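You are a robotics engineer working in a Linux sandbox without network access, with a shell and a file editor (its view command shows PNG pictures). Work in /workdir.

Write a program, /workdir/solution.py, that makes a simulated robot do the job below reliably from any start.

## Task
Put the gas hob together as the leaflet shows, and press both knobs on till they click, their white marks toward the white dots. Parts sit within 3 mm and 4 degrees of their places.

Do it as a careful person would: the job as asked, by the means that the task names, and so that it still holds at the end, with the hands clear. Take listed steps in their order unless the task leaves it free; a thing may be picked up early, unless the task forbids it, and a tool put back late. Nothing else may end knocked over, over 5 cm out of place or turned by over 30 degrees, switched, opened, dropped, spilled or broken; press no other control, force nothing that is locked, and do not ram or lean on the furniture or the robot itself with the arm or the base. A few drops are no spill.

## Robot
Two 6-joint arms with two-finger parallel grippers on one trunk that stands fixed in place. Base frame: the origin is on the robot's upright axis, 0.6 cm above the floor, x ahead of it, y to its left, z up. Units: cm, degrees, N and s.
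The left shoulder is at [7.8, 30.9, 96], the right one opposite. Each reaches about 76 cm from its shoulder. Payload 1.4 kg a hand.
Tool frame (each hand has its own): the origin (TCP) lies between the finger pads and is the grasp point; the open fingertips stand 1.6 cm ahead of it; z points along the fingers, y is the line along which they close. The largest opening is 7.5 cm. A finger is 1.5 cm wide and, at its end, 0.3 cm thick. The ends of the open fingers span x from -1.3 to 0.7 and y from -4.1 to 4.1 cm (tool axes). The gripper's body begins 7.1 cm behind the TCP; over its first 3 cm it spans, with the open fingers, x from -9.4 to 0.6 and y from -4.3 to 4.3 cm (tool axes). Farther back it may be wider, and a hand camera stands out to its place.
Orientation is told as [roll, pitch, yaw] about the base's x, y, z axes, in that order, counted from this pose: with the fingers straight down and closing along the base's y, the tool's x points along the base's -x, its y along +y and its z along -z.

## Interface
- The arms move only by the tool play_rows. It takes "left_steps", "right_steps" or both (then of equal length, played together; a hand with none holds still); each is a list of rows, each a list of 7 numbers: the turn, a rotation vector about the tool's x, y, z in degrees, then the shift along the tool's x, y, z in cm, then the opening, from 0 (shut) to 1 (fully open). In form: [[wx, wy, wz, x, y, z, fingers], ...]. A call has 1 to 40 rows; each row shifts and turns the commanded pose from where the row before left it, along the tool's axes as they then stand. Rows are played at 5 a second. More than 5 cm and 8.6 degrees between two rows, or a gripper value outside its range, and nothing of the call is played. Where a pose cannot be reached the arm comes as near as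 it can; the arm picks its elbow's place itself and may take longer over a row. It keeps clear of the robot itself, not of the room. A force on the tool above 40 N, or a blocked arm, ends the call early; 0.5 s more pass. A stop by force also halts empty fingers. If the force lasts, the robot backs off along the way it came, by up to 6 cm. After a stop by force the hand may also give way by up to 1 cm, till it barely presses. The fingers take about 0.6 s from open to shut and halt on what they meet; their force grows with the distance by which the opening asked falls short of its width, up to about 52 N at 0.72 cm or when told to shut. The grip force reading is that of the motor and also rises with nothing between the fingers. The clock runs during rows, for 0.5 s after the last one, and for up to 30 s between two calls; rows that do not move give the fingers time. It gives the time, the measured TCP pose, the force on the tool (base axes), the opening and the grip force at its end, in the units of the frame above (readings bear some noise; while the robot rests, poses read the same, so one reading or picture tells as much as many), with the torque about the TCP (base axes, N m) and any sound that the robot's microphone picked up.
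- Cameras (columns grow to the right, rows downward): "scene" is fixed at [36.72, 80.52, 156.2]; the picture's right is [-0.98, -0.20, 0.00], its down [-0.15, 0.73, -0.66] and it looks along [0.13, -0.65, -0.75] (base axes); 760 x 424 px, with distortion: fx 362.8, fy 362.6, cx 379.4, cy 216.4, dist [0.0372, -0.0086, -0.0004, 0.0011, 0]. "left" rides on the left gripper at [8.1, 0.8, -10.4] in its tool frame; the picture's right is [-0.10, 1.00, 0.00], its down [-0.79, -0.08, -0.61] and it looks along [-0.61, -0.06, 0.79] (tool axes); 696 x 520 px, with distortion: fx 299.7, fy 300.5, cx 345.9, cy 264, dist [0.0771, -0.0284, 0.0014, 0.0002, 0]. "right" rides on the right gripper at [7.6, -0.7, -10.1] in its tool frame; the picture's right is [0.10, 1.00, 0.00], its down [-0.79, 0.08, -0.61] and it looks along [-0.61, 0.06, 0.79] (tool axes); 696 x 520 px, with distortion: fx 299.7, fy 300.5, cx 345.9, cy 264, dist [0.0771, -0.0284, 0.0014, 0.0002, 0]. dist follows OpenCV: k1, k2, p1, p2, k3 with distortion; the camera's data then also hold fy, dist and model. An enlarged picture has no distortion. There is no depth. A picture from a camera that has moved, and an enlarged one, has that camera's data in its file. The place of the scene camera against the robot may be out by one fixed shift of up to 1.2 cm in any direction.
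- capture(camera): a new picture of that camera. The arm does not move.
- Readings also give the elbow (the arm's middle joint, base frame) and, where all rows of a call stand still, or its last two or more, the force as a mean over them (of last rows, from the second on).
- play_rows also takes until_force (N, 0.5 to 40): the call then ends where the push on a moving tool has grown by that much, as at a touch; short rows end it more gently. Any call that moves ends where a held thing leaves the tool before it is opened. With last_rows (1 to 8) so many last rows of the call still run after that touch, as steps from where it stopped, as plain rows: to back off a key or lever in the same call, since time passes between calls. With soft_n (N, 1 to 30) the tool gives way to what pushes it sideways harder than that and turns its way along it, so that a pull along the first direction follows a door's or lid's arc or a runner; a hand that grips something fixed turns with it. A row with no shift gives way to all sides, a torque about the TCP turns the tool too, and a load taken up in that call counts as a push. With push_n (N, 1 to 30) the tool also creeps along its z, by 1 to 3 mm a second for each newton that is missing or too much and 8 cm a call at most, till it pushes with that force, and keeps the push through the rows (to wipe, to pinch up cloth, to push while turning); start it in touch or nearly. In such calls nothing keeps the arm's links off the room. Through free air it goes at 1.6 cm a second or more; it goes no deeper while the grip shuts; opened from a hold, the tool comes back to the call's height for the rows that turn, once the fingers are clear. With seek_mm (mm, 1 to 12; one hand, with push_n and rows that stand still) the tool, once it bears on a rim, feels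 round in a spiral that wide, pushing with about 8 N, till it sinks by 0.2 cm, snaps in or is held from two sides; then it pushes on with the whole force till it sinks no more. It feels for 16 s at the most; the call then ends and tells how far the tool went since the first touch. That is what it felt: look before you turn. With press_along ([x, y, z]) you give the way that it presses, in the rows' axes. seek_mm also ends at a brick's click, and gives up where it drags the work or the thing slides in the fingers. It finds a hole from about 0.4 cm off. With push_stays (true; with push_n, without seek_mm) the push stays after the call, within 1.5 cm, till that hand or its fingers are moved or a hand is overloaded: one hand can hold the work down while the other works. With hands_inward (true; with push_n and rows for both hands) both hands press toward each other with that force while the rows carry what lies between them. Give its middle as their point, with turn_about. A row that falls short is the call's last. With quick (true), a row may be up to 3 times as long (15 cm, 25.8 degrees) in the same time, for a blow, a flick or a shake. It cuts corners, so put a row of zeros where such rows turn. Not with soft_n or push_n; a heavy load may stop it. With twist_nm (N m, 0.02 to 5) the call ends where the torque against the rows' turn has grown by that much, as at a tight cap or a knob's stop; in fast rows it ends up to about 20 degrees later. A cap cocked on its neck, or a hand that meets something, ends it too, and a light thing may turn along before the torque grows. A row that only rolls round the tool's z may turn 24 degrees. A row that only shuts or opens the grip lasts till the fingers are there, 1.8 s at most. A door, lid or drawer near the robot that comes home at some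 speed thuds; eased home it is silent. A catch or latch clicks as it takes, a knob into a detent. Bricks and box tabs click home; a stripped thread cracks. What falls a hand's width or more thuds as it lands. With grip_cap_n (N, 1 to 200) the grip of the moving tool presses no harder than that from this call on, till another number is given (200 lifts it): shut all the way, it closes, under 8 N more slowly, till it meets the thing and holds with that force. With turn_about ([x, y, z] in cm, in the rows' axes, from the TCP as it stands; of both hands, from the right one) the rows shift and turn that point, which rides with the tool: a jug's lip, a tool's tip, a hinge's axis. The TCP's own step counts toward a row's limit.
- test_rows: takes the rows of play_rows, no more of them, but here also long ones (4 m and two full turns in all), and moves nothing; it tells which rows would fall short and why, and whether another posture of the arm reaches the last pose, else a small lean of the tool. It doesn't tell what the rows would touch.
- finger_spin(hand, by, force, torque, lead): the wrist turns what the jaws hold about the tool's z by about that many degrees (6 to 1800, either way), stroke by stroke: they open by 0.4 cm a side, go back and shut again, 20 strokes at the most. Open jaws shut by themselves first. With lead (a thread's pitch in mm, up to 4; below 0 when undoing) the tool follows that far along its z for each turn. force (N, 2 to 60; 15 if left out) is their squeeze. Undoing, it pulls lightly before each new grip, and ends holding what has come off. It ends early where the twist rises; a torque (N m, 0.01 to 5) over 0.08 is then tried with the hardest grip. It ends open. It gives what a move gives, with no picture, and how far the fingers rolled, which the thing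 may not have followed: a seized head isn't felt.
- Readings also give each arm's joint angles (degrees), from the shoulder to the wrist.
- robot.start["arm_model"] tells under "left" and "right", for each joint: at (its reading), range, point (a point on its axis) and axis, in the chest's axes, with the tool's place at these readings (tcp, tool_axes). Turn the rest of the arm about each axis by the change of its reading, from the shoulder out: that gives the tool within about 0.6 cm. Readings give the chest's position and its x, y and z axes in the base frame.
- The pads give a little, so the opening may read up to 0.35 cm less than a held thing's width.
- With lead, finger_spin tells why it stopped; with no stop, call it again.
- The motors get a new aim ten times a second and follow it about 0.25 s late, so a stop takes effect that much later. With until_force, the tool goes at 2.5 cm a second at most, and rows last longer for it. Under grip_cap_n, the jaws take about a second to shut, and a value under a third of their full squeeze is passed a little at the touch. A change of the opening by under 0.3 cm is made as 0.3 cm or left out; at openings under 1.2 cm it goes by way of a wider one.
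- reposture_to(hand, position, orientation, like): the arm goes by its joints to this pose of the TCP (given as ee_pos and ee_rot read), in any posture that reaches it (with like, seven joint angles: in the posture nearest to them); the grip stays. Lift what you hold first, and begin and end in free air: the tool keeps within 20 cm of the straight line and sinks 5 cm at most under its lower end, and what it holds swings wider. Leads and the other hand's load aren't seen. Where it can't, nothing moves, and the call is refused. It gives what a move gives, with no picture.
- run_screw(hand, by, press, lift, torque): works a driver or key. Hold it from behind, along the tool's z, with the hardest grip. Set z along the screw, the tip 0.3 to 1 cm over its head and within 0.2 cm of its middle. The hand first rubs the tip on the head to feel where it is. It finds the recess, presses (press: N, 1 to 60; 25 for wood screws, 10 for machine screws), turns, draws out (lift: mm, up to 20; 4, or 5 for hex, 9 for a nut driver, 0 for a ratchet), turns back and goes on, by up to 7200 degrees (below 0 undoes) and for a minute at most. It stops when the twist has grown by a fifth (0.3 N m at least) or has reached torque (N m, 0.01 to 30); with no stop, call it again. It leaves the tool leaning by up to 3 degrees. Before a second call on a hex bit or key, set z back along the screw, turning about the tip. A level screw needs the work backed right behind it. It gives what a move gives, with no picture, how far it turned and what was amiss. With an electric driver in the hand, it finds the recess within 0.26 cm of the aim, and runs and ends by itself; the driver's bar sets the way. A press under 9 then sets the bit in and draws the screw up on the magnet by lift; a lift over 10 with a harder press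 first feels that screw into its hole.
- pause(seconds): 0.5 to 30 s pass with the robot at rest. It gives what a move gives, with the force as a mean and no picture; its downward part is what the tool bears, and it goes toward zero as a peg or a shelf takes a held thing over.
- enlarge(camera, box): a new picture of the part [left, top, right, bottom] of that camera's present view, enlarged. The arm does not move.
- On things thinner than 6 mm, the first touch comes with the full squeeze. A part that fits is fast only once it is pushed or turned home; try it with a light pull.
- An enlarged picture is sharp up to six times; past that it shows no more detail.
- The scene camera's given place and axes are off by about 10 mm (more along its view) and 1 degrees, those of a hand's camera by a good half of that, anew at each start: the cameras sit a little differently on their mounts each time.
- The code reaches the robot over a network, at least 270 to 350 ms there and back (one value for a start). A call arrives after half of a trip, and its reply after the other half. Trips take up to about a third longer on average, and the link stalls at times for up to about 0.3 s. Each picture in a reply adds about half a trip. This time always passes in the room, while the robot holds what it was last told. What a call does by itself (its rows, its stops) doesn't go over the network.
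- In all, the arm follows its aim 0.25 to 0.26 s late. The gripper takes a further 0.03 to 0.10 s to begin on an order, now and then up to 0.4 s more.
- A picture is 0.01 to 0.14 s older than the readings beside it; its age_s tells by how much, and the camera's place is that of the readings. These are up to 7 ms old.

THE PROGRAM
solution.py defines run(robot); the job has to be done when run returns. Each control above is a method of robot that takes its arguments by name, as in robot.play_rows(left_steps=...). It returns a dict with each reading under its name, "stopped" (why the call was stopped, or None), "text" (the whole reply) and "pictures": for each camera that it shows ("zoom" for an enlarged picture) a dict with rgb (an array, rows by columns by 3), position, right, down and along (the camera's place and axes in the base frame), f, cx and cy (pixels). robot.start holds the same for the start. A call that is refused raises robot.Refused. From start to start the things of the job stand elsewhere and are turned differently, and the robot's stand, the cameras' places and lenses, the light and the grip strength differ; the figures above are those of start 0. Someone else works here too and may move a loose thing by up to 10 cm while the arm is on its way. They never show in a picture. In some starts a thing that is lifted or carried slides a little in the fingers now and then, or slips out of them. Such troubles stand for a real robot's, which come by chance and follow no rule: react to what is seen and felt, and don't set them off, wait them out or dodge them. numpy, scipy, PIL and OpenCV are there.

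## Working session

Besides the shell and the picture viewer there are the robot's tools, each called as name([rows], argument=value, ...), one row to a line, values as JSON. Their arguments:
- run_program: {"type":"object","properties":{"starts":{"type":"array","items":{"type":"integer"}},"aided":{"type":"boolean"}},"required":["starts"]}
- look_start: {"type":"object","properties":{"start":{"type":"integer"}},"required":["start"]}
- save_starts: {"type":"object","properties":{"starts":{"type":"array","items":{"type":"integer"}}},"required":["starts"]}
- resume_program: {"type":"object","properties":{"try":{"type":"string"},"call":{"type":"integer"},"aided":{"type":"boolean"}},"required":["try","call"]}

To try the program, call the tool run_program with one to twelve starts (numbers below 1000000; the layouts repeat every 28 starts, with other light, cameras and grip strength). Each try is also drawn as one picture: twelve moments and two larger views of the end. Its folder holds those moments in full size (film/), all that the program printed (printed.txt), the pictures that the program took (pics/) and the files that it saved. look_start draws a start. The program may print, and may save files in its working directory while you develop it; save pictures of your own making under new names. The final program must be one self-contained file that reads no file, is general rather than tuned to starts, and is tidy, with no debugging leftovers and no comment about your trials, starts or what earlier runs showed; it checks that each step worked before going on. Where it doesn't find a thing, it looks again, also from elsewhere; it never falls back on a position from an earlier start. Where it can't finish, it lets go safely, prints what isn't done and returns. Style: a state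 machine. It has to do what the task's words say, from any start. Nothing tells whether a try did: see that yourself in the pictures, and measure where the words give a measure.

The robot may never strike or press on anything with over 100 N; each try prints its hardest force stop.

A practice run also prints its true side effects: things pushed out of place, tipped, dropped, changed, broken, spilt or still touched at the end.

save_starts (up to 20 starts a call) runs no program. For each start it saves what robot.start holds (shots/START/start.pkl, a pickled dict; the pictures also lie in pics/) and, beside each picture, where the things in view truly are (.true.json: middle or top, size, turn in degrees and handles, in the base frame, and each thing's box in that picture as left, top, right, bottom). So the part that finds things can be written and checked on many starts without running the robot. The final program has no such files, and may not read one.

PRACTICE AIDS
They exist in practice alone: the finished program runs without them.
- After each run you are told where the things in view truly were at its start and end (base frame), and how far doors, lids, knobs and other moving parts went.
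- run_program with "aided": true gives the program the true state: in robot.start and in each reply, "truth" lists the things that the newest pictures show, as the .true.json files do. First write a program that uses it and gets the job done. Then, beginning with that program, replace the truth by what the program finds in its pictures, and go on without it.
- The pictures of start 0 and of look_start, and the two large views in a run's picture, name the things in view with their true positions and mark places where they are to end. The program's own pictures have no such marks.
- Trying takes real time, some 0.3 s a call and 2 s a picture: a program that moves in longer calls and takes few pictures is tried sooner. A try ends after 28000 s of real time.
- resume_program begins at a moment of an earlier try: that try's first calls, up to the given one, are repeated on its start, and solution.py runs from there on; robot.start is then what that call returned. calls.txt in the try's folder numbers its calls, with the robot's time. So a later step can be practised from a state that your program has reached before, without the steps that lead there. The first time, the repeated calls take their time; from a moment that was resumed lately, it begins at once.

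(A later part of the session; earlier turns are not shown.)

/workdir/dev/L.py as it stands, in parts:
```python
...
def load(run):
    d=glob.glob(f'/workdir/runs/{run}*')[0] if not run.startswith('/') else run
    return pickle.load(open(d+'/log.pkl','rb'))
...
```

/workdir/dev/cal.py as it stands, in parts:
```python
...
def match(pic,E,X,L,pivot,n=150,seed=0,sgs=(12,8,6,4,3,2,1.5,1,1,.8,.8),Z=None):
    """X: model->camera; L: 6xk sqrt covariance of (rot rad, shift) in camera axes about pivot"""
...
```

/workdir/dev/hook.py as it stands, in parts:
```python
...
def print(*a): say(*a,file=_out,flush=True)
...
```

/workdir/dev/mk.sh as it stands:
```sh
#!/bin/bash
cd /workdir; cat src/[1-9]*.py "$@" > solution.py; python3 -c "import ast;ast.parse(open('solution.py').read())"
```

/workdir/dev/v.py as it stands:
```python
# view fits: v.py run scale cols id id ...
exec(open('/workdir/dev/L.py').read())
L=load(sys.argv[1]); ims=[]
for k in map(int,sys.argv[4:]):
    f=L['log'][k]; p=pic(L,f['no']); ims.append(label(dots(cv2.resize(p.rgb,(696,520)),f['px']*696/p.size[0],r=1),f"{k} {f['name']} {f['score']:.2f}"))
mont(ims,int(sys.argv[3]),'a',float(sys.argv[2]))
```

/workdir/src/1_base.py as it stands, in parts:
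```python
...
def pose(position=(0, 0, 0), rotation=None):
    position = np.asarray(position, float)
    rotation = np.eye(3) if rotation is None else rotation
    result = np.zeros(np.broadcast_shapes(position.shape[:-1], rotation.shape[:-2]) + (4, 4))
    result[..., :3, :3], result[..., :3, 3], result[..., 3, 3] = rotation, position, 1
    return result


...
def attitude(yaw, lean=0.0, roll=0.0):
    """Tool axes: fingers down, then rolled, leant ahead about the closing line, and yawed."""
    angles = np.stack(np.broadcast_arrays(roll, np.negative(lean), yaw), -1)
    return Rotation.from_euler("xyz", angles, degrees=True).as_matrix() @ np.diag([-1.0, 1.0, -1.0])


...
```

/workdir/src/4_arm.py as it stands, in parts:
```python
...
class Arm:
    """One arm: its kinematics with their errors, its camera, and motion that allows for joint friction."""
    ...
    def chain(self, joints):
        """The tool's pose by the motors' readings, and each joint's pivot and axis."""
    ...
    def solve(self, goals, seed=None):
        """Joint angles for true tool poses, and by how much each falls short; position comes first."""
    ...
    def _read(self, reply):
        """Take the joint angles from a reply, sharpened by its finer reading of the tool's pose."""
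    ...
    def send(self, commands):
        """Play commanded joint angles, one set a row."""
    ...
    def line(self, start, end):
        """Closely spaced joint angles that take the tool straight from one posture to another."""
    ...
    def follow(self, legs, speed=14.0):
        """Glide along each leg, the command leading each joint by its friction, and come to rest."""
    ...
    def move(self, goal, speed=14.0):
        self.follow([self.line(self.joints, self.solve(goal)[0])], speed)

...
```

run_program(starts=[2,23,26])

```text
start 2: the program ran to its end; ended at 1065 s after 565 calls; force stops 0; side effects: none; picture: runs/015_start2/film.png
truly, at the start (base frame, cm): gas hob middle [41.4, 2.1, 77.2], turned -91.0 degrees; drip plate middle [55.7, 45.0, 74.3], turned 87.0 degrees; large burner base middle [58.5, 31.8, 75.0], turned 87.0 degrees; large flame ring middle [48.6, 32.3, 74.6], turned 87.0 degrees; large burner cap middle [39.1, 32.7, 74.5], turned 87.0 degrees; pan support middle [36.8, 46.0, 76.7], turned -93.0 degrees; drip plate middle [57.5, -40.3, 74.3], turned 90.0 degrees; small burner base middle [64.3, -24.1, 75.0], turned -22.0 degrees; small flame ring middle [50.9, -27.3, 74.6], turned 90.0 degrees; small burner cap middle [41.4, -27.2, 74.5], turned 90.0 degrees; pan support middle [38.5, -40.4, 76.7], turned -90.0 degrees; gas knob middle [28.2, 30.8, 74.9], turned -12.0 degrees; gas knob middle [32.7, -25.1, 74.9], turned 37.0 degrees; cream burner tray middle [45.5, 41.3, 74.0], turned -93.0 degrees; purple burner tray middle [47.5, -36.1, 74.0], turned -90.0 degrees
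truly, at the end (base frame, cm): gas hob middle [41.4, 2.1, 77.2], turned -91.0 degrees; drip plate middle [43.8, 13.0, 80.1], turned 41.0 degrees; large burner base middle [43.9, 13.1, 81.1], turned 60.0 degrees; large flame ring middle [43.9, 13.2, 82.6], turned 58.0 degrees; large burner cap middle [43.9, 13.2, 83.5], turned 57.0 degrees; pan support middle [43.8, 13.0, 82.5], turned 179.0 degrees; drip plate middle [43.4, -8.9, 80.1], turned 134.0 degrees; small burner base middle [43.3, -8.9, 81.1], turned -10.0 degrees; small flame ring middle [43.2, -8.8, 82.6], turned 119.0 degrees; small burner cap middle [43.2, -8.8, 83.5], turned 120.0 degrees; pan support middle [43.5, -8.8, 82.5], turned -1.0 degrees; gas knob middle [30.7, 6.8, 80.8], turned -91.0 degrees; gas knob middle [30.5, -2.2, 80.8], turned -91.0 degrees; cream burner tray middle [45.5, 41.4, 74.0], turned -93.0 degrees; purple burner tray middle [47.5, -36.1, 74.0], turned -90.0 degrees

start 23: the program ran to its end; ended at 1276 s after 684 calls; force stops 0; side effects: none; picture: runs/015_start23/film.png
truly, at the start (base frame, cm): gas hob middle [51.6, 7.0, 78.2], turned -101.0 degrees; drip plate middle [73.9, 46.1, 75.3], turned 78.0 degrees; large burner base middle [77.8, 31.6, 75.9], turned 156.0 degrees; large flame ring middle [64.8, 34.8, 75.5], turned 78.0 degrees; large burner cap middle [55.5, 36.6, 75.4], turned 78.0 degrees; pan support middle [55.3, 50.2, 77.7], turned -102.0 degrees; drip plate middle [55.8, -37.3, 75.3], turned 78.0 degrees; small burner base middle [65.3, -24.5, 75.9], turned 140.0 degrees; small flame ring middle [52.2, -23.2, 75.5], turned 78.0 degrees; small burner cap middle [42.9, -21.0, 75.4], turned 78.0 degrees; pan support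 middle [37.2, -33.3, 77.7], turned -102.0 degrees; gas knob middle [47.1, 38.2, 75.9], turned -137.0 degrees; gas knob middle [34.7, -19.0, 75.9], turned -67.0 degrees; purple burner tray middle [46.9, -31.1, 74.9], turned -102.0 degrees; cream burner tray middle [63.2, 44.2, 74.9], turned -102.0 degrees
truly, at the end (base frame, cm): gas hob middle [51.6, 7.0, 78.2], turned -101.0 degrees; drip plate middle [55.9, 17.4, 81.1], turned 16.0 degrees; large burner base middle [55.7, 17.4, 82.0], turned 110.0 degrees; large flame ring middle [55.6, 17.4, 83.5], turned 55.0 degrees; large burner cap middle [55.6, 17.4, 84.4], turned 50.0 degrees; pan support middle [56.0, 17.3, 83.5], turned 169.0 degrees; drip plate middle [51.7, -4.3, 81.1], turned 125.0 degrees; small burner base middle [51.7, -4.3, 82.0], turned 174.0 degrees; small flame ring middle [51.8, -4.4, 83.5], turned 99.0 degrees; small burner cap middle [51.8, -4.3, 84.4], turned 98.0 degrees; pan support middle [51.6, -4.2, 83.5], turned -101.0 degrees; gas knob middle [41.8, 13.5, 81.7], turned -101.0 degrees; gas knob middle [40.1, 4.6, 81.7], turned -101.0 degrees; purple burner tray middle [46.9, -31.1, 74.9], turned -102.0 degrees

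start 26: the program ran to its end; ended at 462 s after 226 calls; force stops 0; side effects: none; picture: runs/015_start26/film.png
truly, at the start (base frame, cm): gas hob middle [47.4, 1.3, 77.8], turned -89.0 degrees; drip plate middle [62.3, 44.0, 74.9], turned 87.0 degrees; large burner base middle [72.4, 28.2, 75.2], turned 3.0 degrees; large flame ring middle [55.1, 31.4, 75.2], turned 87.0 degrees; large burner cap middle [45.6, 31.7, 75.1], turned 87.0 degrees; pan support middle [43.3, 45.0, 77.3], turned -93.0 degrees; drip plate middle [62.4, -40.5, 74.9], turned 179.0 degrees; small burner base middle [72.6, -27.2, 75.2], turned -175.0 degrees; small flame ring middle [54.4, -28.5, 75.2], turned 89.0 degrees; small burner cap middle [43.8, -25.6, 75.1], turned -66.0 degrees; pan support middle [41.7, -41.4, 77.3], turned -91.0 degrees; gas knob middle [37.1, 31.9, 75.5], turned -128.0 degrees; gas knob middle [36.7, -29.1, 75.5], turned -143.0 degrees; purple burner tray middle [50.8, -37.3, 74.6], turned -91.0 degrees; cream burner tray middle [52.1, 40.4, 74.6], turned -93.0 degrees
truly, at the end (base frame, cm): gas hob middle [47.4, 1.3, 77.8], turned -89.0 degrees; drip plate middle [49.2, 12.3, 80.7], turned 59.0 degrees; large burner base middle [49.3, 12.2, 81.7], turned -26.0 degrees; large flame ring middle [55.1, 31.4, 75.2], turned 87.0 degrees; large burner cap middle [45.6, 31.7, 75.1], turned 87.0 degrees; pan support middle [43.3, 45.0, 77.3], turned -93.0 degrees; drip plate middle [49.9, -9.6, 80.7], turned -133.0 degrees; small burner base middle [71.8, -27.4, 75.2], turned -169.0 degrees; small flame ring middle [54.4, -28.5, 75.2], turned 89.0 degrees; small burner cap middle [43.8, -25.6, 75.1], turned -66.0 degrees; pan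 support middle [41.7, -41.4, 77.3], turned -91.0 degrees; gas knob middle [37.1, 31.9, 75.5], turned -128.0 degrees; gas knob middle [36.7, -29.1, 75.5], turned -143.0 degrees; purple burner tray middle [50.8, -37.3, 74.6], turned -91.0 degrees; cream burner tray middle [52.0, 40.4, 74.6], turned -93.0 degrees
```

```bash
cd /workdir; cat > dev/s.sh <<'E'
#!/bin/bash
for d in /workdir/runs/$1*; do echo "## $d $(grep '^==' $d/log.txt | tail -1 | grep -o 'real.*')"; grep -n -E "${2:-^[A-Z]|TEXT|SOUND}" $d/log.txt | cut -c1-${3:-170}; done
E
chmod +x dev/s.sh; dev/s.sh 015 "SEATED|^[A-Z]|TEXT|SOUND|push"
```

```text
## /workdir/runs/015_start2 real1148
271:   SEATED drip plate (small burner) [ 0.09  0.14 -0.05] 0.1 0.0
310:   SEATED drip plate (large burner) [-0.08 -0.08 -0.05] 0.1 0.0
347:   SEATED large burner base (large burner) [ 0.03 -0.07 -0.07] 0.2 -0.0
385:   SEATED small burner base (small burner) [ 0.03  0.02 -0.02] 0.1 -0.0
420:   SEATED small flame ring (small burner) [ 0.06 -0.01 -0.04] 0.1 0.0
455:   SEATED large flame ring (large burner) [-0.01 -0.04 -0.1 ] 0.1 -0.0
492:   SEATED large burner cap (large burner) [0.06 0.2  0.04] 0.0 0.0
529:   SEATED small burner cap (small burner) [-0.09  0.27  0.07] 0.2 0.0
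567:   SEATED pan support (small burner) [ 0.22  0.25 -0.08] 0.2 0.3
607:   SEATED pan support (large burner) [-0.02 -0.09 -0.05] 0.1 0.0
641:   push 12 [ 0.59  0.58  0.12 -0.05  0.14 -0.83] [ 0.8 -0.4 13.9]
642:   SOUND heard snap
644:   push 18 [ 0.03  0.08  0.04 -0.01 -0.02 -0.21] [-1.7  0.7 23.5]
645:   push 24 [ 0.69  0.66  0.   -0.28  0.26 -0.49] [-0.6 -0.4 26.6]
646:   push 29 [ 0.04  0.08 -0.05 -0.01 -0.   -0.09] [-1.5  1.3 32.5]
648:   push 33 [ 0.01  0.    0.   -0.    0.01 -0.  ] [-0.5  0.5 33. ]
649:   push 8 [-1.08 -1.13  0.02  0.45 -0.39  0.9 ] [-1.1  1.5  6.5]
655:   SEATED knob (large burner) [ 0.11 -0.02 -0.09] 0.8 0.6
687:   SOUND heard snap
688:   push 12 [-0.09 -0.19 -0.   -0.02 -0.08 -0.6 ] [ 2.2  0.6 14.6]
689:   push 18 [-0.12  0.1   0.01 -0.1  -0.17 -0.15] [ 1.1 -1.5 22.6]
690:   push 24 [-0.11  0.1   0.05 -0.09 -0.08 -0.1 ] [ 0.8 -0.3 28.4]
691:   push 29 [-0.29  0.17  0.07 -0.15 -0.11 -0.37] [ 3.   0.5 31.7]
693:   push 33 [-0.01  0.03 -0.08  0.01 -0.03 -0.03] [ 1.2 -0.2 35.9]
694:   push 8 [ 1.22 -0.8   0.06  0.33  0.47  0.77] [1. 1. 5.]
700:   SEATED knob (small burner) [ 0.08  0.07 -0.07] 0.6 0.5
703:The hob is assembled.
## /workdir/runs/015_start23 real1420
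231:PICK: the drip plate (small burner) has been moved
275:   SEATED drip plate (small burner) [ 0.04  0.06 -0.05] 0.2 0.0
315:   SEATED drip plate (large burner) [ 0.15  0.07 -0.  ] 0.2 -0.0
353:   SEATED large burner base (large burner) [ 0.15  0.05 -0.03] 0.0 -0.0
390:   SEATED small burner base (small burner) [ 0.09  0.07 -0.02] 0.1 0.0
426:   SEATED small flame ring (small burner) [ 0.07  0.17 -0.07] 0.1 -0.0
463:   SEATED large flame ring (large burner) [ 0.17 -0.01 -0.06] 0.1 -0.0
518:   SEATED large burner cap (large burner) [-0.19  0.02  0.05] 0.3 -0.0
555:   SEATED small burner cap (small burner) [0.21 0.05 0.05] 0.1 0.0
596:   SEATED pan support (small burner) [-0.02  0.14 -0.08] 0.3 0.1
636:   SEATED pan support (large burner) [ 0.25 -0.03 -0.1 ] 0.1 -0.3
667:   SOUND heard snap
669:   push 12 [ 0.47  0.51  0.07 -0.11  0.05 -0.65] [ 1.1  1.4 12.4]
670:   push 18 [ 0.11  0.06  0.01 -0.02  0.01 -0.09] [-0.9  1.  21. ]
671:   push 24 [ 0.28  0.55  0.14 -0.24  0.15 -0.32] [ 0.   1.  25.6]
672:   push 29 [ 0.19  0.39  0.03 -0.1   0.08 -0.3 ] [ 0.2  1.5 31.4]
673:   push 33 [ 0.06  0.06  0.04 -0.03 -0.01 -0.04] [-1.6  1.2 35.4]
674:   push 8 [-0.72 -1.25  0.2   0.56 -0.13  0.82] [-1.8  2.   4.3]
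680:   SEATED knob (large burner) [ 0.16  0.06 -0.03] 1.3 -0.3
712:   push 12 [-0.24  0.38 -0.04 -0.16 -0.11 -0.7 ] [ 1.7  1.6 14.4]
713:   SOUND heard snap
714:   push 18 [-0.26  0.31  0.01 -0.15 -0.13 -0.41] [ 1.4  1.1 19. ]
715:   push 24 [-0.11  0.19  0.06 -0.04 -0.06 -0.16] [ 1.5  2.2 26.9]
716:   push 29 [-0.52  0.5   0.03 -0.16 -0.1  -0.58] [ 0.3  1.1 30. ]
717:   push 33 [ 0.02  0.01  0.02  0.01  0.03 -0.1 ] [ 2.6  3.6 38.1]
718:   push 8 [ 1.43 -1.63 -0.23  0.58  0.3   1.36] [-2.2  0.5  6.7]
724:   SEATED knob (small burner) [ 0.05  0.18 -0.05] 1.2 0.2
727:The hob is assembled.
## /workdir/runs/015_start26 real440
242:   SEATED drip plate (small burner) [ 0.08  0.09 -0.03] 0.3 -0.0
283:   SEATED drip plate (large burner) [-0.07 -0.07 -0.05] 0.2 -0.0
321:   SEATED large burner base (large burner) [ 0.07 -0.13 -0.06] 0.1 0.0
348:PICK: the small burner base (small burner) is not seen in the fingers
351:   push 4 [-0.09  1.19 -0.03 -0.45 -0.02 -0.63] [ 0.6 -0.9  2. ]
382:PICK: the small burner base (small burner) is not seen in the fingers
385:   push 4 [-0.11  1.04 -0.05 -0.41 -0.03 -0.42] [-3.3 -0.2  4.7]
390:Not done: small burner base (small burner), small flame ring (small burner), large flame ring (large burner), large burner cap (large burner), small burner cap (small
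```

View /workdir/runs/015_start23/film.png

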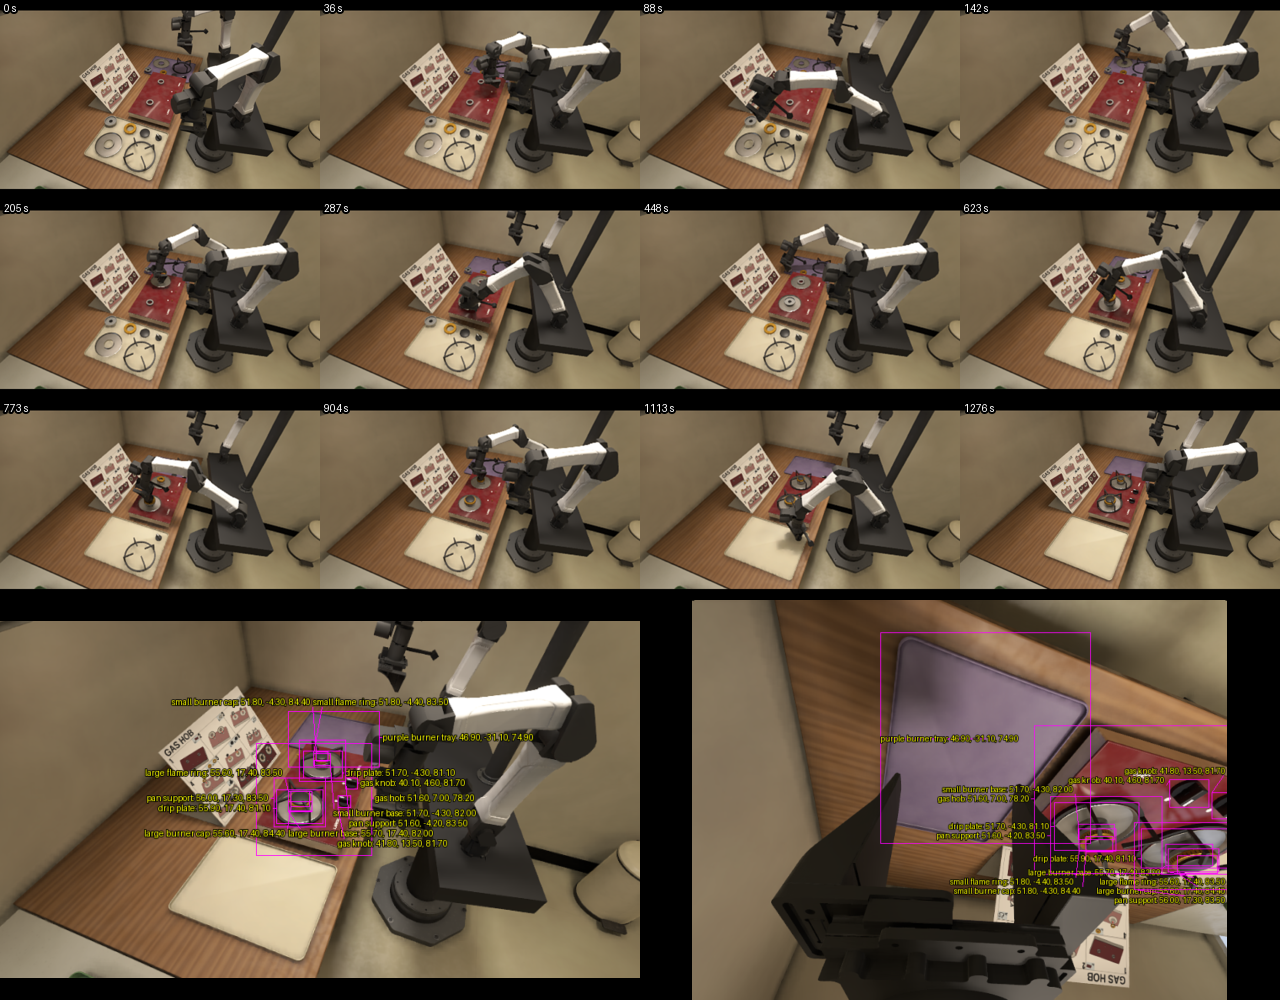

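```bash
cd /workdir && sed -n '328,348p' runs/015_start26/log.txt | cut -c1-170; echo; sed -n '283,353p' runs/015_start23/log.txt | grep -E "grasp|open|check_hold|height" | cut -c1-170; python3 dev/v.py 015_start26 0.7 3 $(sed -n '332,348p' runs/015_start26/log.txt | grep "small burner base refit" | grep -o "fit#[0-9]*" | cut -c5-)
```

```text
   fit#253 p63 small burner base refit<close_look<locate sc 0.88 n 450 d [-0.02 -0.14  0.   -0.05  0.    0.08] 0.1s
== plan right small burner base (small burner) t353.9 real356
   grasp right 2.65 [ 32. -15. -75.] 11.3 False part [ 74.03 -25.63  74.55] 1.0
== pick right small burner base (small burner) t353.9 real357
   fit#254 p64 hob sight<look<pick sc 0.00 n 0 d [0. 0. 0. 0. 0. 0.] 0.0s
   fit#255 p64 hob sight<look<pick sc 0.00 n 0 d [0. 0. 0. 0. 0. 0.] 0.0s
   fit#256 p64 tray refit<scan<pick sc 0.58 n 187 d [ 0.54  0.23  0.23 -0.    0.   -0.09] 0.1s
   fit#257 p64 small burner base refit<scan<pick sc 0.78 n 442 d [ 0.33  0.36  0.    0.05 -0.31 -0.11] 0.1s
   fit#258 p64 tray _seek<scan<pick sc 0.61 n 209 d [ -1.54   0.11 -13.96  -0.14  -0.27   0.55] 0.1s
   fit#259 p64 tray _seek<scan<pick sc 0.59 n 220 d [ -0.96   0.55 -12.12   0.65  -0.14   0.75] 0.1s
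   open 2.4 -> 2.42
   fit#260 p65 small burner base refit<close_look<pick sc 0.87 n 449 d [-0.04 -0.11 -0.    0.01  0.03  0.03] 0.1s
   nudge 0 [-0.03  0.06  0.01 -0.02  0.02 -0.25] -> [-0.03  0.06  0.01 -0.02  0.02 -0.25] 0.5 F[ 1.  -0.9  0.8] t368.4
   fit#261 p66 small burner base refit<close_look<pick sc 0.83 n 450 d [-0.09 -0.03 -0.   -0.06  0.08  0.04] 0.1s
   nudge 2 [-0.05  0.15 -0.09 -0.05  0.05 -0.25] -> [ 1.12 -0.39  0.74  0.15  0.03 -0.07] 1.0 F[-2.5  0.1  0.4] t374.8
   fit#262 p67 small burner base refit<close_look<pick sc 0.81 n 450 d [ 0.05 -0.04  0.   -0.01  0.11  0.07] 0.1s
   nudge 1 [ 1.17 -0.43  0.74  0.14  0.14 -0.  ] -> [ 0.18 -0.35  1.28  0.08 -0.01 -0.06] 0.8 F[-2.6 -0.4 -0.2] t377.1
   open 0.0 -> 0.42
   fit#263 p68 small burner base refit<close_look<check_hold sc 0.17 n 443 d [ 5.26 -6.42 -0.   -0.09 -0.31  0.09] 0.1s
   fit#264 p69 small burner base refit<close_look<check_hold sc 0.17 n 437 d [ 7.99 -5.12 -0.    0.15 -0.36 -0.25] 0.1s
PICK: the small burner base (small burner) is not seen in the fingers

   grasp left 7.2 [-22. -28.  75.] 15.5 False part [74.05 45.79 75.23] 0.4
   open 1.2 -> 1.16
   open 0.0 -> 0.23
   fit#249 p45 drip plate refit<close_look<check_hold sc 0.63 n 434 d [ 0.91  0.    0.   -0.2  -0.7  -0.04] 0.1s
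   fit#251 p47 drip plate refit<close_look<check_hold sc 0.68 n 436 d [ 0.28  0.09 -0.   -0.03  0.03 -0.03] 0.1s
   fit#253 p49 drip plate refit<close_look<check_hold sc 0.67 n 437 d [ 0.06 -0.01 -0.    0.   -0.   -0.01] 0.1s
   height [ 0.08 -0.02  0.03] open 0.23
   open 1.2 -> 1.22
   open 7.5 -> 7.49
   grasp left 3.45 [-44.  -8.  90.] 13.6 False part [77.54 30.85 74.89] 0.3
   open 2.5 -> 2.51
   open 0.0 -> 0.82
   fit#266 p58 large burner base refit<close_look<check_hold sc 0.77 n 450 d [ 1.35 -4.88 -0.    0.17 -0.09  0.29] 0.1s
   fit#268 p60 large burner base refit<close_look<check_hold sc 0.77 n 449 d [-0.28 -0.21  0.    0.02 -0.01  0.01] 0.1s
   fit#270 p62 large burner base refit<close_look<check_hold sc 0.76 n 449 d [-0.14 -0.09  0.   -0.   -0.01  0.01] 0.1s
   height [0.05 0.03 0.02] open 0.46
   open 2.5 -> 2.54
   open 7.5 -> 7.49
```

View /workdir/view/a.png

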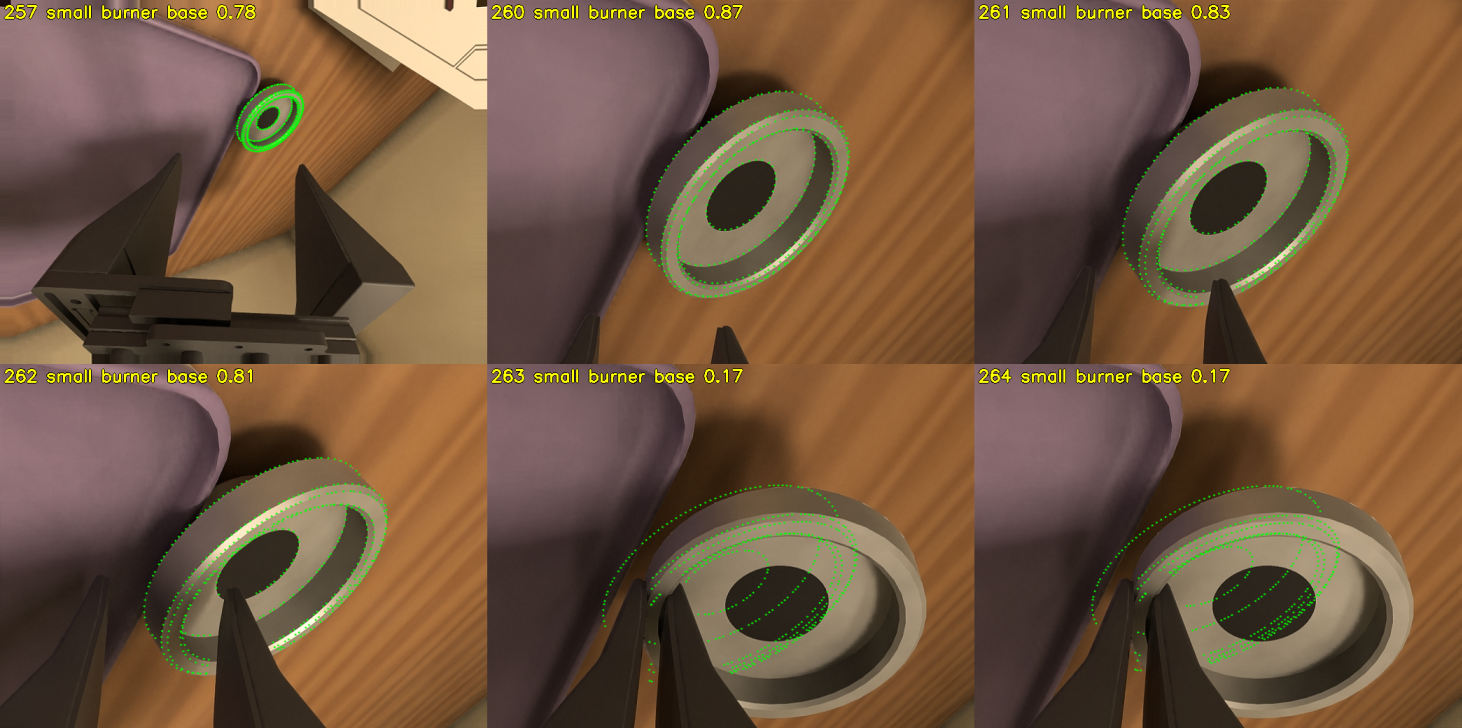

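```bash
cd /workdir && for s in 2 23; do awk '/^== carry .*(cap|support)/{p=1} /^== choose/{p=0} p' runs/015_start$s/log.txt | grep -v -E "open [0-9.]+ ->|^== (seat|insp)" | sed -E 's/fit#[0-9]+ p[0-9]+ //; s/(sight|refit)<[a-z_<]+ //; s/ n [0-9]+ d//; s/ +/ /g; s/ t[0-9.]+( real.*)?$//; s/ [0-9.]+s$//; s/F\[.*//' | cut -c1-130 | head -$((s==2?52:26)); done
```

```text
== carry left large burner cap (large burner)
 hob sc 0.75 [-0.21 -0.08 0. 0.02 0.11 -0.03]
 large burner cap sc 0.80 [ 0.04 -0.01 -0. 0. 0. -0. ]
 hob sc 0.76 [-0.04 -0.03 -0.12 -0. -0.07 0.01]
 large burner cap sc 0.78 [-0.4 0.26 0. 0.02 -0.03 -0.05]
 nudge 1 [ 0.11 -0.57 -0.14 0.05 -0.19 -0.04] -> [ 0.72 -0.55 0.01 0.01 0. -0.06] 0.9 
 nudge 2 [ 0.72 -0.55 0.01 0.01 0. -0.61] -> [ 0.58 -0.71 0.01 -0.06 0.05 -0.09] 0.9 
 nudge 1 [ 0.58 -0.71 0.01 -0.06 0.05 -0.49] -> [ 0.23 -1.18 0.03 0.03 -0.01 -0.1 ] 1.0 
 height [-0.03 0.01 0.1 ] open 5.71
 hob sc 0.68 [-0.01 0.03 -0.03 -0.01 -0.03 -0.02]
 large burner cap sc 0.94 [ 0.21 -1.17 0. 0.1 0.23 -0.06]
 SEATED large burner cap (large burner) [0.06 0.2 0.04] 0.0 0.0
== carry right small burner cap (small burner)
 hob sc 0.70 [ 0.11 -0.12 -0.01 0.08 -0.11 -0.02]
 small burner cap sc 0.79 [ 0.15 -0.24 -0. 0. 0.01 0.01]
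 hob sc 0.71 [ 0.07 0.02 0.1 -0.07 0.08 0.02]
 small burner cap sc 0.74 [ 0.4 0.46 -0. 0. 0.03 -0.03]
 nudge 3 [-0.42 -0.65 0.34 -0.06 0.17 -0.57] -> [ 0.37 -0.54 0.02 -0.07 -0. 0.03] 1.0 
 nudge 4 [ 0.37 -0.54 0.02 -0.07 -0. -0.52] -> [ 0.57 -1.01 -0. -0. -0.02 0.11] 1.1 
 nudge 4 [ 0.57 -1.01 -0. -0. -0.02 -0.29] -> [ 0.54 -0.79 -0.06 -0.1 -0.09 -0.24] 2.4 
 height [0.1 0.09 0.24] open 4.13
 hob sc 0.66 [-0.03 -0.01 0.03 -0.02 -0. 0. ]
 small burner cap sc 0.95 [ 0.37 -0.67 0. -0.25 0.19 -0.17]
 SEATED small burner cap (small burner) [-0.09 0.27 0.07] 0.2 0.0
== carry right pan support (small burner)
 hob sc 0.66 [ 0.09 0.02 -0.03 0.05 -0.09 0.02]
 pan support sc 0.74 [-0.03 0.03 -0.2 -0. -0.01 0.01]
 hob sc 0.65 [ 0.03 -0.1 0.12 -0.09 0.12 -0.01]
 pan support sc 0.74 [-0.02 0.01 -0.02 0. 0. -0. ]
 nudge 1 [ 0.61 -1.04 0.32 0.39 0.47 -0.13] -> [-0.18 -0.28 -0.16 -0.04 0.02 -0.08] 0.6 
 nudge 4 [-0.18 -0.28 -0.16 -0.04 0.02 -0.63] -> [-0.18 -1.1 -0.17 0.04 0.04 0.08] 0.8 
 nudge 4 [-0.18 -1.1 -0.17 0.04 0.04 -0.62] -> [-0.15 -1.15 -0.1 -0.13 -0.01 -0.08] 1.3 
 height [0.13 0.01 0.08] open 0.54
 hob sc 0.68 [-0.07 0.05 -0.08 0.06 -0.08 -0.01]
 pan support sc 0.81 [-0.05 -1.33 0.13 0. 0.1 -0.15]
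 SEATED pan support (small burner) [ 0.22 0.25 -0.08] 0.2 0.3
== carry left pan support (large burner)
 hob sc 0.62 [-0.13 -0.26 -0.02 0.02 0.11 0.06]
 hob sc 0.63 [-0.2 -0.44 0. -0.03 0.12 0.04]
 pan support sc 0.74 [-0.11 0.16 -0.01 -0.02 -0.01 0. ]
 hob sc 0.65 [-0.02 0.03 -0.11 0. -0.17 -0. ]
 pan support sc 0.75 [ 0. 0.04 0.01 -0. -0. -0. ]
 nudge 2 [-0.41 -0.88 -0.19 0.43 -0.43 0.15] -> [ 0.42 -0.14 0.09 0.02 -0.06 0.04] 0.9 
 nudge 2 [ 0.42 -0.14 0.09 0.02 -0.06 -0.51] -> [ 0.3 -0.47 0.04 -0.01 -0.02 0.02] 0.4 
 nudge 3 [ 0.3 -0.47 0.04 -0.01 -0.02 -0.68] -> [ 0.28 -0.92 -0.05 -0.06 -0.03 -0.01] 0.7 
 height [0.06 0.03 0.01] open 0.54
 hob sc 0.69 [-0.03 0.01 0.08 -0.02 0.06 -0.03]
 pan support sc 0.78 [ 0.27 -0.84 0. -0. -0.05 -0.06]
 SEATED pan support (large burner) [-0.02 -0.09 -0.05] 0.1 0.0
== carry left large burner cap (large burner)
 hob sc 0.73 [-0.14 -0.07 0.05 0.11 0.06 0.05]
 large burner cap sc 0.77 [-0.02 -0.01 0. 0. -0. -0. ]
 hob sc 0.75 [ 0.04 -0.04 -0.13 -0.01 -0.18 0.02]
 large burner cap sc 0.76 [ 0.02 -0.02 -0. 0.01 -0. -0.01]
 nudge 8 [ 0.12 -0.51 -0.41 0.02 -0.25 -0.2 ] -> [ 0.12 -0.84 -0.01 -0.07 -0.05 -0.28] 1.9 
 nudge 4 [ 0.12 -0.84 -0.01 -0.07 -0.05 -0.83] -> [ 0.39 -1.26 -0.12 -0.38 0.08 -0.61] 6.1 
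 nudge 4 [ 0.39 -1.26 -0.12 -0.38 0.08 -1.01] -> [ 0.49 -1.13 0.1 -0.8 0.22 -1.35] 13.5 
 height [ 0.8 -0.22 1.35] open 5.74
 hob sc 0.77 [-0.04 -0.03 0.02 0.03 0.14 0.03]
 large burner cap sc 0.75 [-0.12 -1.2 -0. 0.03 0. -0.01]
 nudge 8 [-0.14 0.3 -0.29 0.13 0.28 0.26] -> [-1.27 -0.08 -0.11 0.02 0.08 -0.35] 2.3 
 nudge 4 [-1.27 -0.08 -0.11 0.02 0.08 -0.9 ] -> [-1.39 -0.32 0.32 -0.12 0.06 -0.2 ] 2.0 
 nudge 4 [-1.39 -0.32 0.32 -0.12 0.06 -0.6 ] -> [-0.65 -1.05 0.17 -0.2 0.11 -0.39] 3.9 
 height [ 0.2 -0.11 0.39] open 5.74
 hob sc 0.78 [-0.04 -0.03 -0.06 -0.02 -0.14 0.08]
 large burner cap sc 0.77 [-0.28 -0.25 0. -0.01 -0.01 0.03]
 nudge 8 [ 0.27 -0.86 -0.07 0.31 -0.15 0.31] -> [ 0.95 -0.78 -0.12 0.06 -0.05 0.21] 1.4 
 nudge 4 [ 0.95 -0.78 -0.12 0.06 -0.05 -0.34] -> [ 0.96 -0.87 -0.06 -0.26 0.05 -0.46] 4.6 
 nudge 4 [ 0.96 -0.87 -0.06 -0.26 0.05 -0.86] -> [ 0.97 -0.39 -0.08 -0.62 0.11 -1.25] 12.5 
 height [ 0.77 -0.11 1.25] open 5.74
 hob sc 0.78 [-0.16 -0.15 0.03 0.02 0.06 0.1 ]
 large burner cap sc 0.75 [-0.11 -2.39 -0. 0.04 0.01 -0.01]
 nudge 8 [-0.45 0.27 -0.15 0.14 0.42 -0.01] -> [-1.09 -0.38 -0.13 0.01 -0.01 0.89] 5.9 
 nudge 4 [-1.09 -0.38 -0.13 0.01 -0.01 0.34] -> [-0.93 -0.76 -0.04 0.28 -0.03 0.35] 3.5 
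 nudge 4 [-0.93 -0.76 -0.04 0.28 -0.03 -0.05] -> [-1.07 -0.98 -0.08 0.37 -0.01 0.09] 3.7 
```

```bash
cd /workdir && cat > dev/q.py <<'E'
exec(open('/workdir/dev/L.py').read())
import re
L=load('015_start23'); n=0
for l in open('/workdir/runs/015_start23/log.txt'):
    if l.startswith('== seat left large burner cap'): break
    m=re.match(r'   nudge (\d+)',l)
    if m: n+=int(m[1])
print(L['pulses'][n][4])
for st,got,br,ld,q in L['pulses'][n:n+24]: print(st,got,br[(st>0).astype(int),np.arange(6)]*(st!=0))
for r in ('015_start2','015_start23'):
    P=load('/workdir/runs/'+r)['pulses']; S=np.array([p[0] for p in P]); G=np.array([p[1] for p in P]); print(len(P))
    for j in range(6):
        m=S[:,j]!=0; print(j,m.sum(),'err',np.percentile(((G-S)*np.sign(S))[m,j],[5,25,50,75,95]),'idle',np.percentile(G[~m,j],[2,25,50,75,98]))
E
python3 dev/q.py
```

```text
[13.97 59.39 39.81 67.42 90.4   2.51]
[ 0.    0.23  0.   -0.27 -0.71 -0.21] [-0.09  0.42 -0.28 -0.09 -1.07 -0.09] [0.   1.34 0.   0.86 0.77 0.69]
[ 0.    0.    0.    0.    0.11 -0.18] [-0.09 -0.1  -0.02 -0.11 -0.06 -0.09] [0.   0.   0.   0.   0.44 0.8 ]
[0.   0.   0.   0.15 0.   0.  ] [-0.06  0.05 -0.2   0.32 -0.09 -0.03] [0.   0.   0.   0.02 0.   0.  ]
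[0.4  0.   0.   0.   0.94 0.  ] [ 0.37  0.13 -0.91  0.48  1.    0.04] [0.43 0.   0.   0.   0.6  0.  ]
[ 0.    0.49  0.    0.   -0.13  0.  ] [ 0.05  0.85 -0.81  0.13 -0.14  0.07] [0.   1.19 0.   0.   0.4  0.  ]
[0.   0.   0.   0.53 0.14 0.  ] [-0.01  0.12 -0.25  0.47  0.05 -0.  ] [ 0.    0.    0.   -0.15  0.54  0.  ]
[ 0.    0.    0.    0.25  0.   -0.22] [ 0.01 -0.05 -0.06 -0.05 -0.09 -0.39] [ 0.    0.    0.   -0.08  0.    0.87]
[0.   0.   0.   0.38 0.17 0.31] [-0.03  0.09 -0.57  0.76  0.27  0.28] [0.   0.   0.   0.23 0.64 0.35]
[ 0.    0.95  0.   -0.29 -0.17  0.  ] [-0.04  1.21 -0.38 -0.07 -0.16  0.03] [0.   0.93 0.   1.04 0.39 0.  ]
[ 0.    0.    0.    0.   -0.11  0.  ] [-0.04  0.11 -1.01  0.45 -0.09 -0.02] [0.   0.   0.   0.   0.41 0.  ]
[ 0.    0.34  0.    0.26 -0.12  0.  ] [ 0.    0.63 -1.69  0.81 -0.04  0.  ] [ 0.    0.73  0.   -0.15  0.44  0.  ]
[0.   0.57 0.   0.57 0.   0.11] [-0.02  0.89 -1.93  1.33 -0.06  0.09] [ 0.    0.52  0.   -0.3   0.    0.37]
[0.   1.13 0.   0.31 0.   0.  ] [-0.03  1.13 -1.68  0.71 -0.1  -0.01] [ 0.    0.45  0.   -0.3   0.    0.  ]
[ 0.    0.85  0.    0.66  0.   -0.09] [ 0.01  1.02 -2.01  1.27 -0.02 -0.09] [ 0.    0.45  0.   -0.3   0.    0.72]
[ 0.    0.85  0.    0.65  0.   -0.1 ] [ 0.06  0.49 -1.2   0.71 -0.   -0.07] [ 0.    0.45  0.   -0.3   0.    0.72]
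[0.   0.96 0.   0.68 0.18 0.  ] [-0.04  1.15 -3.31  1.56  0.   -0.02] [ 0.    0.72  0.   -0.3   0.55  0.  ]
[ 0.   -0.29  0.    0.    0.74 -0.5 ] [ 0.11  0.11 -1.26  0.46  0.97 -0.39] [0.   1.82 0.   0.   0.73 0.75]
[ 0.    0.24  0.    0.41  0.   -0.24] [ 0.    0.07 -1.62  0.61 -0.07 -0.25] [ 0.    0.59  0.   -0.3   0.    0.84]
[0.   0.98 0.   0.92 0.16 0.21] [-0.03  1.49 -1.6   1.81 -0.01  0.19] [ 0.    0.71  0.   -0.3   0.49  0.38]
[0.   0.33 0.   0.2  0.1  0.  ] [-0.05 -0.15 -0.1  -0.06  0.1   0.03] [ 0.    0.45  0.   -0.3   0.66  0.  ]
[ 0.    0.53  0.    0.33 -0.12  0.  ] [-0.04  0.07 -0.11  0.21 -0.1  -0.02] [ 0.    0.81  0.   -0.04  0.51  0.  ]
[ 0.    0.52  0.    0.2  -0.14  0.  ] [ 0.    0.72 -0.15  0.45 -0.22  0.01] [0.   1.15 0.   0.08 0.53 0.  ]
[ 0.    0.    0.   -0.2   0.   -0.23] [ 0.07  0.07 -0.56 -0.65  0.01 -0.22] [0.   0.   0.   1.26 0.   0.83]
[0.   0.   0.   0.89 0.26 0.19] [ 0.05  0.02 -0.61  1.45  0.27  0.38] [ 0.    0.    0.   -0.17  0.65  0.4 ]
191
0 4 err [-0.11 -0.08 -0.07  0.01  0.18] idle [-0.13 -0.04 -0.01  0.03  0.12]
1 126 err [-0.36 -0.21 -0.05  0.17  0.76] idle [-0.06 -0.02  0.    0.02  0.05]
2 1 err [-0.14 -0.14 -0.14 -0.14 -0.14] idle [-0.31 -0.01  0.    0.02  0.15]
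3 130 err [-1.85 -0.21 -0.06  0.15  0.56] idle [-0.13 -0.01 -0.    0.02  0.09]
4 109 err [-0.15 -0.1  -0.03  0.04  0.22] idle [-0.11 -0.03 -0.    0.02  0.1 ]
5 95 err [-0.27 -0.11 -0.02  0.06  0.18] idle [-0.09 -0.02 -0.    0.01  0.1 ]
294
0 9 err [-0.16 -0.04 -0.    0.1   0.18] idle [-0.1  -0.04 -0.01  0.02  0.11]
1 152 err [-0.48 -0.24 -0.08  0.22  0.71] idle [-0.15 -0.02  0.    0.03  0.24]
2 1 err [-1.26 -1.26 -1.26 -1.26 -1.26] idle [-2.08 -0.06 -0.    0.02  0.9 ]
3 181 err [-0.6  -0.22  0.01  0.26  0.7 ] idle [-0.22 -0.02  0.    0.05  0.56]
4 170 err [-0.23 -0.1  -0.02  0.07  0.36] idle [-0.1  -0.03 -0.    0.02  0.1 ]
5 171 err [-0.16 -0.08 -0.01  0.08  0.22] idle [-0.07 -0.02 -0.    0.01  0.04]
```

```bash
cd /workdir && head -3 runs/015_start23/calls.txt | cut -c1-300; cat > dev/e9.py <<'E'
def run(robot):
    np.set_printoptions(precision=2, suppress=True, linewidth=200)
    a=Arm(robot,'left')
    def bias(tag):
        q=a.solve(pose([56,20,100],attitude(-15,20)))[0]; a.follow([a.line(a.joints,q)]); out=[]
        for sg in (1,-1):
            d=sg*np.array([1,1,-1,1,1,1.]); a.send([q+4*d]*3+[q+k*d for k in np.linspace(4,0,10)]+[q]*2); r=a.reply; out.append(np.array(r['left_joint angles'])[a.JOINTS]-q)
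        rd=a.chain(np.array(r['left_joint angles'])[a.JOINTS])[0][:3,3]-r['left_ee_pos']
        print(tag,np.round(q),'bias',(out[0]+out[1])/2,'fric',(out[0]-out[1])/2,'model-read',rd)
    def sync():
        t=a.chain(a.command)[0]; e=Rotation.from_matrix(t[:3,:3]@np.diag([-1,1,-1.])).as_euler('xyz',degrees=True); b=a.joints; c=a.reply['clock']
        a._read(robot.reposture_to(hand='left',position=t[:3,3].tolist(),orientation=e.tolist(),like=a.reply['left_joint angles'])); print('  sync moved',a.joints-b,round(a.reply['clock']-c,1))
    bias('start'); sync(); bias('synced'); rng=np.random.default_rng(0)
    for k in range(20): a.move(pose([rng.uniform(28,50),rng.uniform(0,45),rng.uniform(92,102)],attitude(rng.uniform(-70,70),rng.uniform(0,35))))
    bias('after 20'); sync(); bias('synced')
    a.move(pose([77,40,88],attitude(90,8,-44))); print(a.joints,a.reply['text'][:200]); bias('after far')
E
dev/mk.sh dev/e9.py
```

```text
1 3.2 s play_rows
2 6.3 s play_rows
3 6.7 s capture
```

run_program(starts=[23])

```text
start 23: the program ran to its end; ended at 163 s after 38 calls; force stops 0; side effects: none; picture: runs/016_start23/film.png
truly, at the start (base frame, cm): gas hob middle [51.6, 7.0, 78.2], turned -101.0 degrees; drip plate middle [73.9, 46.1, 75.3], turned 78.0 degrees; large burner base middle [77.8, 31.6, 75.9], turned 156.0 degrees; large flame ring middle [64.8, 34.8, 75.5], turned 78.0 degrees; large burner cap middle [55.5, 36.6, 75.4], turned 78.0 degrees; pan support middle [55.3, 50.2, 77.7], turned -102.0 degrees; drip plate middle [55.8, -37.3, 75.3], turned 78.0 degrees; small burner base middle [65.3, -24.5, 75.9], turned 140.0 degrees; small flame ring middle [52.2, -23.2, 75.5], turned 78.0 degrees; small burner cap middle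 [42.9, -21.0, 75.4], turned 78.0 degrees; pan support middle [37.2, -33.3, 77.7], turned -102.0 degrees; gas knob middle [47.1, 38.2, 75.9], turned -137.0 degrees; gas knob middle [34.7, -19.0, 75.9], turned -67.0 degrees; purple burner tray middle [46.9, -31.1, 74.9], turned -102.0 degrees; cream burner tray middle [63.2, 44.2, 74.9], turned -102.0 degrees
truly, at the end (base frame, cm): gas hob middle [51.6, 7.0, 78.2], turned -101.0 degrees; drip plate middle [73.9, 46.1, 75.3], turned 78.0 degrees; large burner base middle [77.8, 31.6, 75.9], turned 156.0 degrees; large flame ring middle [64.8, 34.8, 75.5], turned 78.0 degrees; large burner cap middle [55.5, 36.6, 75.4], turned 78.0 degrees; pan support middle [55.3, 50.2, 77.7], turned -102.0 degrees; drip plate middle [55.8, -37.3, 75.3], turned 78.0 degrees; small burner base middle [65.3, -24.5, 75.9], turned 140.0 degrees; small flame ring middle [52.2, -23.2, 75.5], turned 78.0 degrees; small burner cap middle [42.9, -21.0, 75.4], turned 78.0 degrees; pan support middle [37.2, -33.3, 77.7], turned -102.0 degrees; gas knob middle [47.1, 38.2, 75.9], turned -137.0 degrees; gas knob middle [34.7, -19.0, 75.9], turned -67.0 degrees; purple burner tray middle [46.9, -31.1, 74.9], turned -102.0 degrees; cream burner tray middle [63.2, 44.2, 74.9], turned -102.0 degrees; hob leaflet middle [84.4, 1.8, 87.6], turned -103.0 degrees
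start [11. 50. 28. 82. 88. -5.] bias [-0.05  0.59 -1.05  0.9  -0.01  0.15] fric [ 0.35  1.5  -1.15  1.1   0.6   0.55] model-read [0.04 0.03 0.05]
  sync moved [-0.01  0.05 -0.15  0.15  0.   -0.  ] 1.1
synced [11. 50. 28. 82. 88. -5.] bias [-0.    0.14 -0.35  0.3  -0.01  0.15] fric [ 0.3   1.55 -1.65  1.3   0.7   0.55] model-read [ 0.01 -0.04 -0.01]
after 20 [11. 50. 28. 82. 88. -5.] bias [-0.05  0.14  0.   -0.05 -0.11 -0.  ] fric [ 0.35  1.55 -0.4   0.55  0.7   0.5 ] model-read [-0.01 -0.   -0.08]
  sync moved [-0.   -0.09  0.2  -0.11 -0.   -0.  ] 1.2
synced [11. 50. 28. 82. 88. -5.] bias [-0.05 -0.26  1.   -0.45  0.04  0.1 ] fric [ 0.35  1.95 -1.4   1.25  0.65  0.5 ] model-read [0.01 0.04 0.02]
[-11.76  74.61  28.21  24.51  89.2   77.69] clock: 149.3
left_ee_pos: [76.61, 40.06, 88.15]
left_ee_rot: [-52.1, -9.3, 93.6]
left_contact_force: [1.3, 0.4, 0.5]
left_moment: [0.01, 0.07, 0.03]
left_gripper_width: 7.49
left_grip_force: 0.1
left_
after far [11. 50. 28. 82. 88. -5.] bias [-0.    0.34  0.    0.2  -0.06  0.2 ] fric [ 0.3   1.55 -0.9   0.8   0.55  0.5 ] model-read [ 0.03 -0.01 -0.  ]
```

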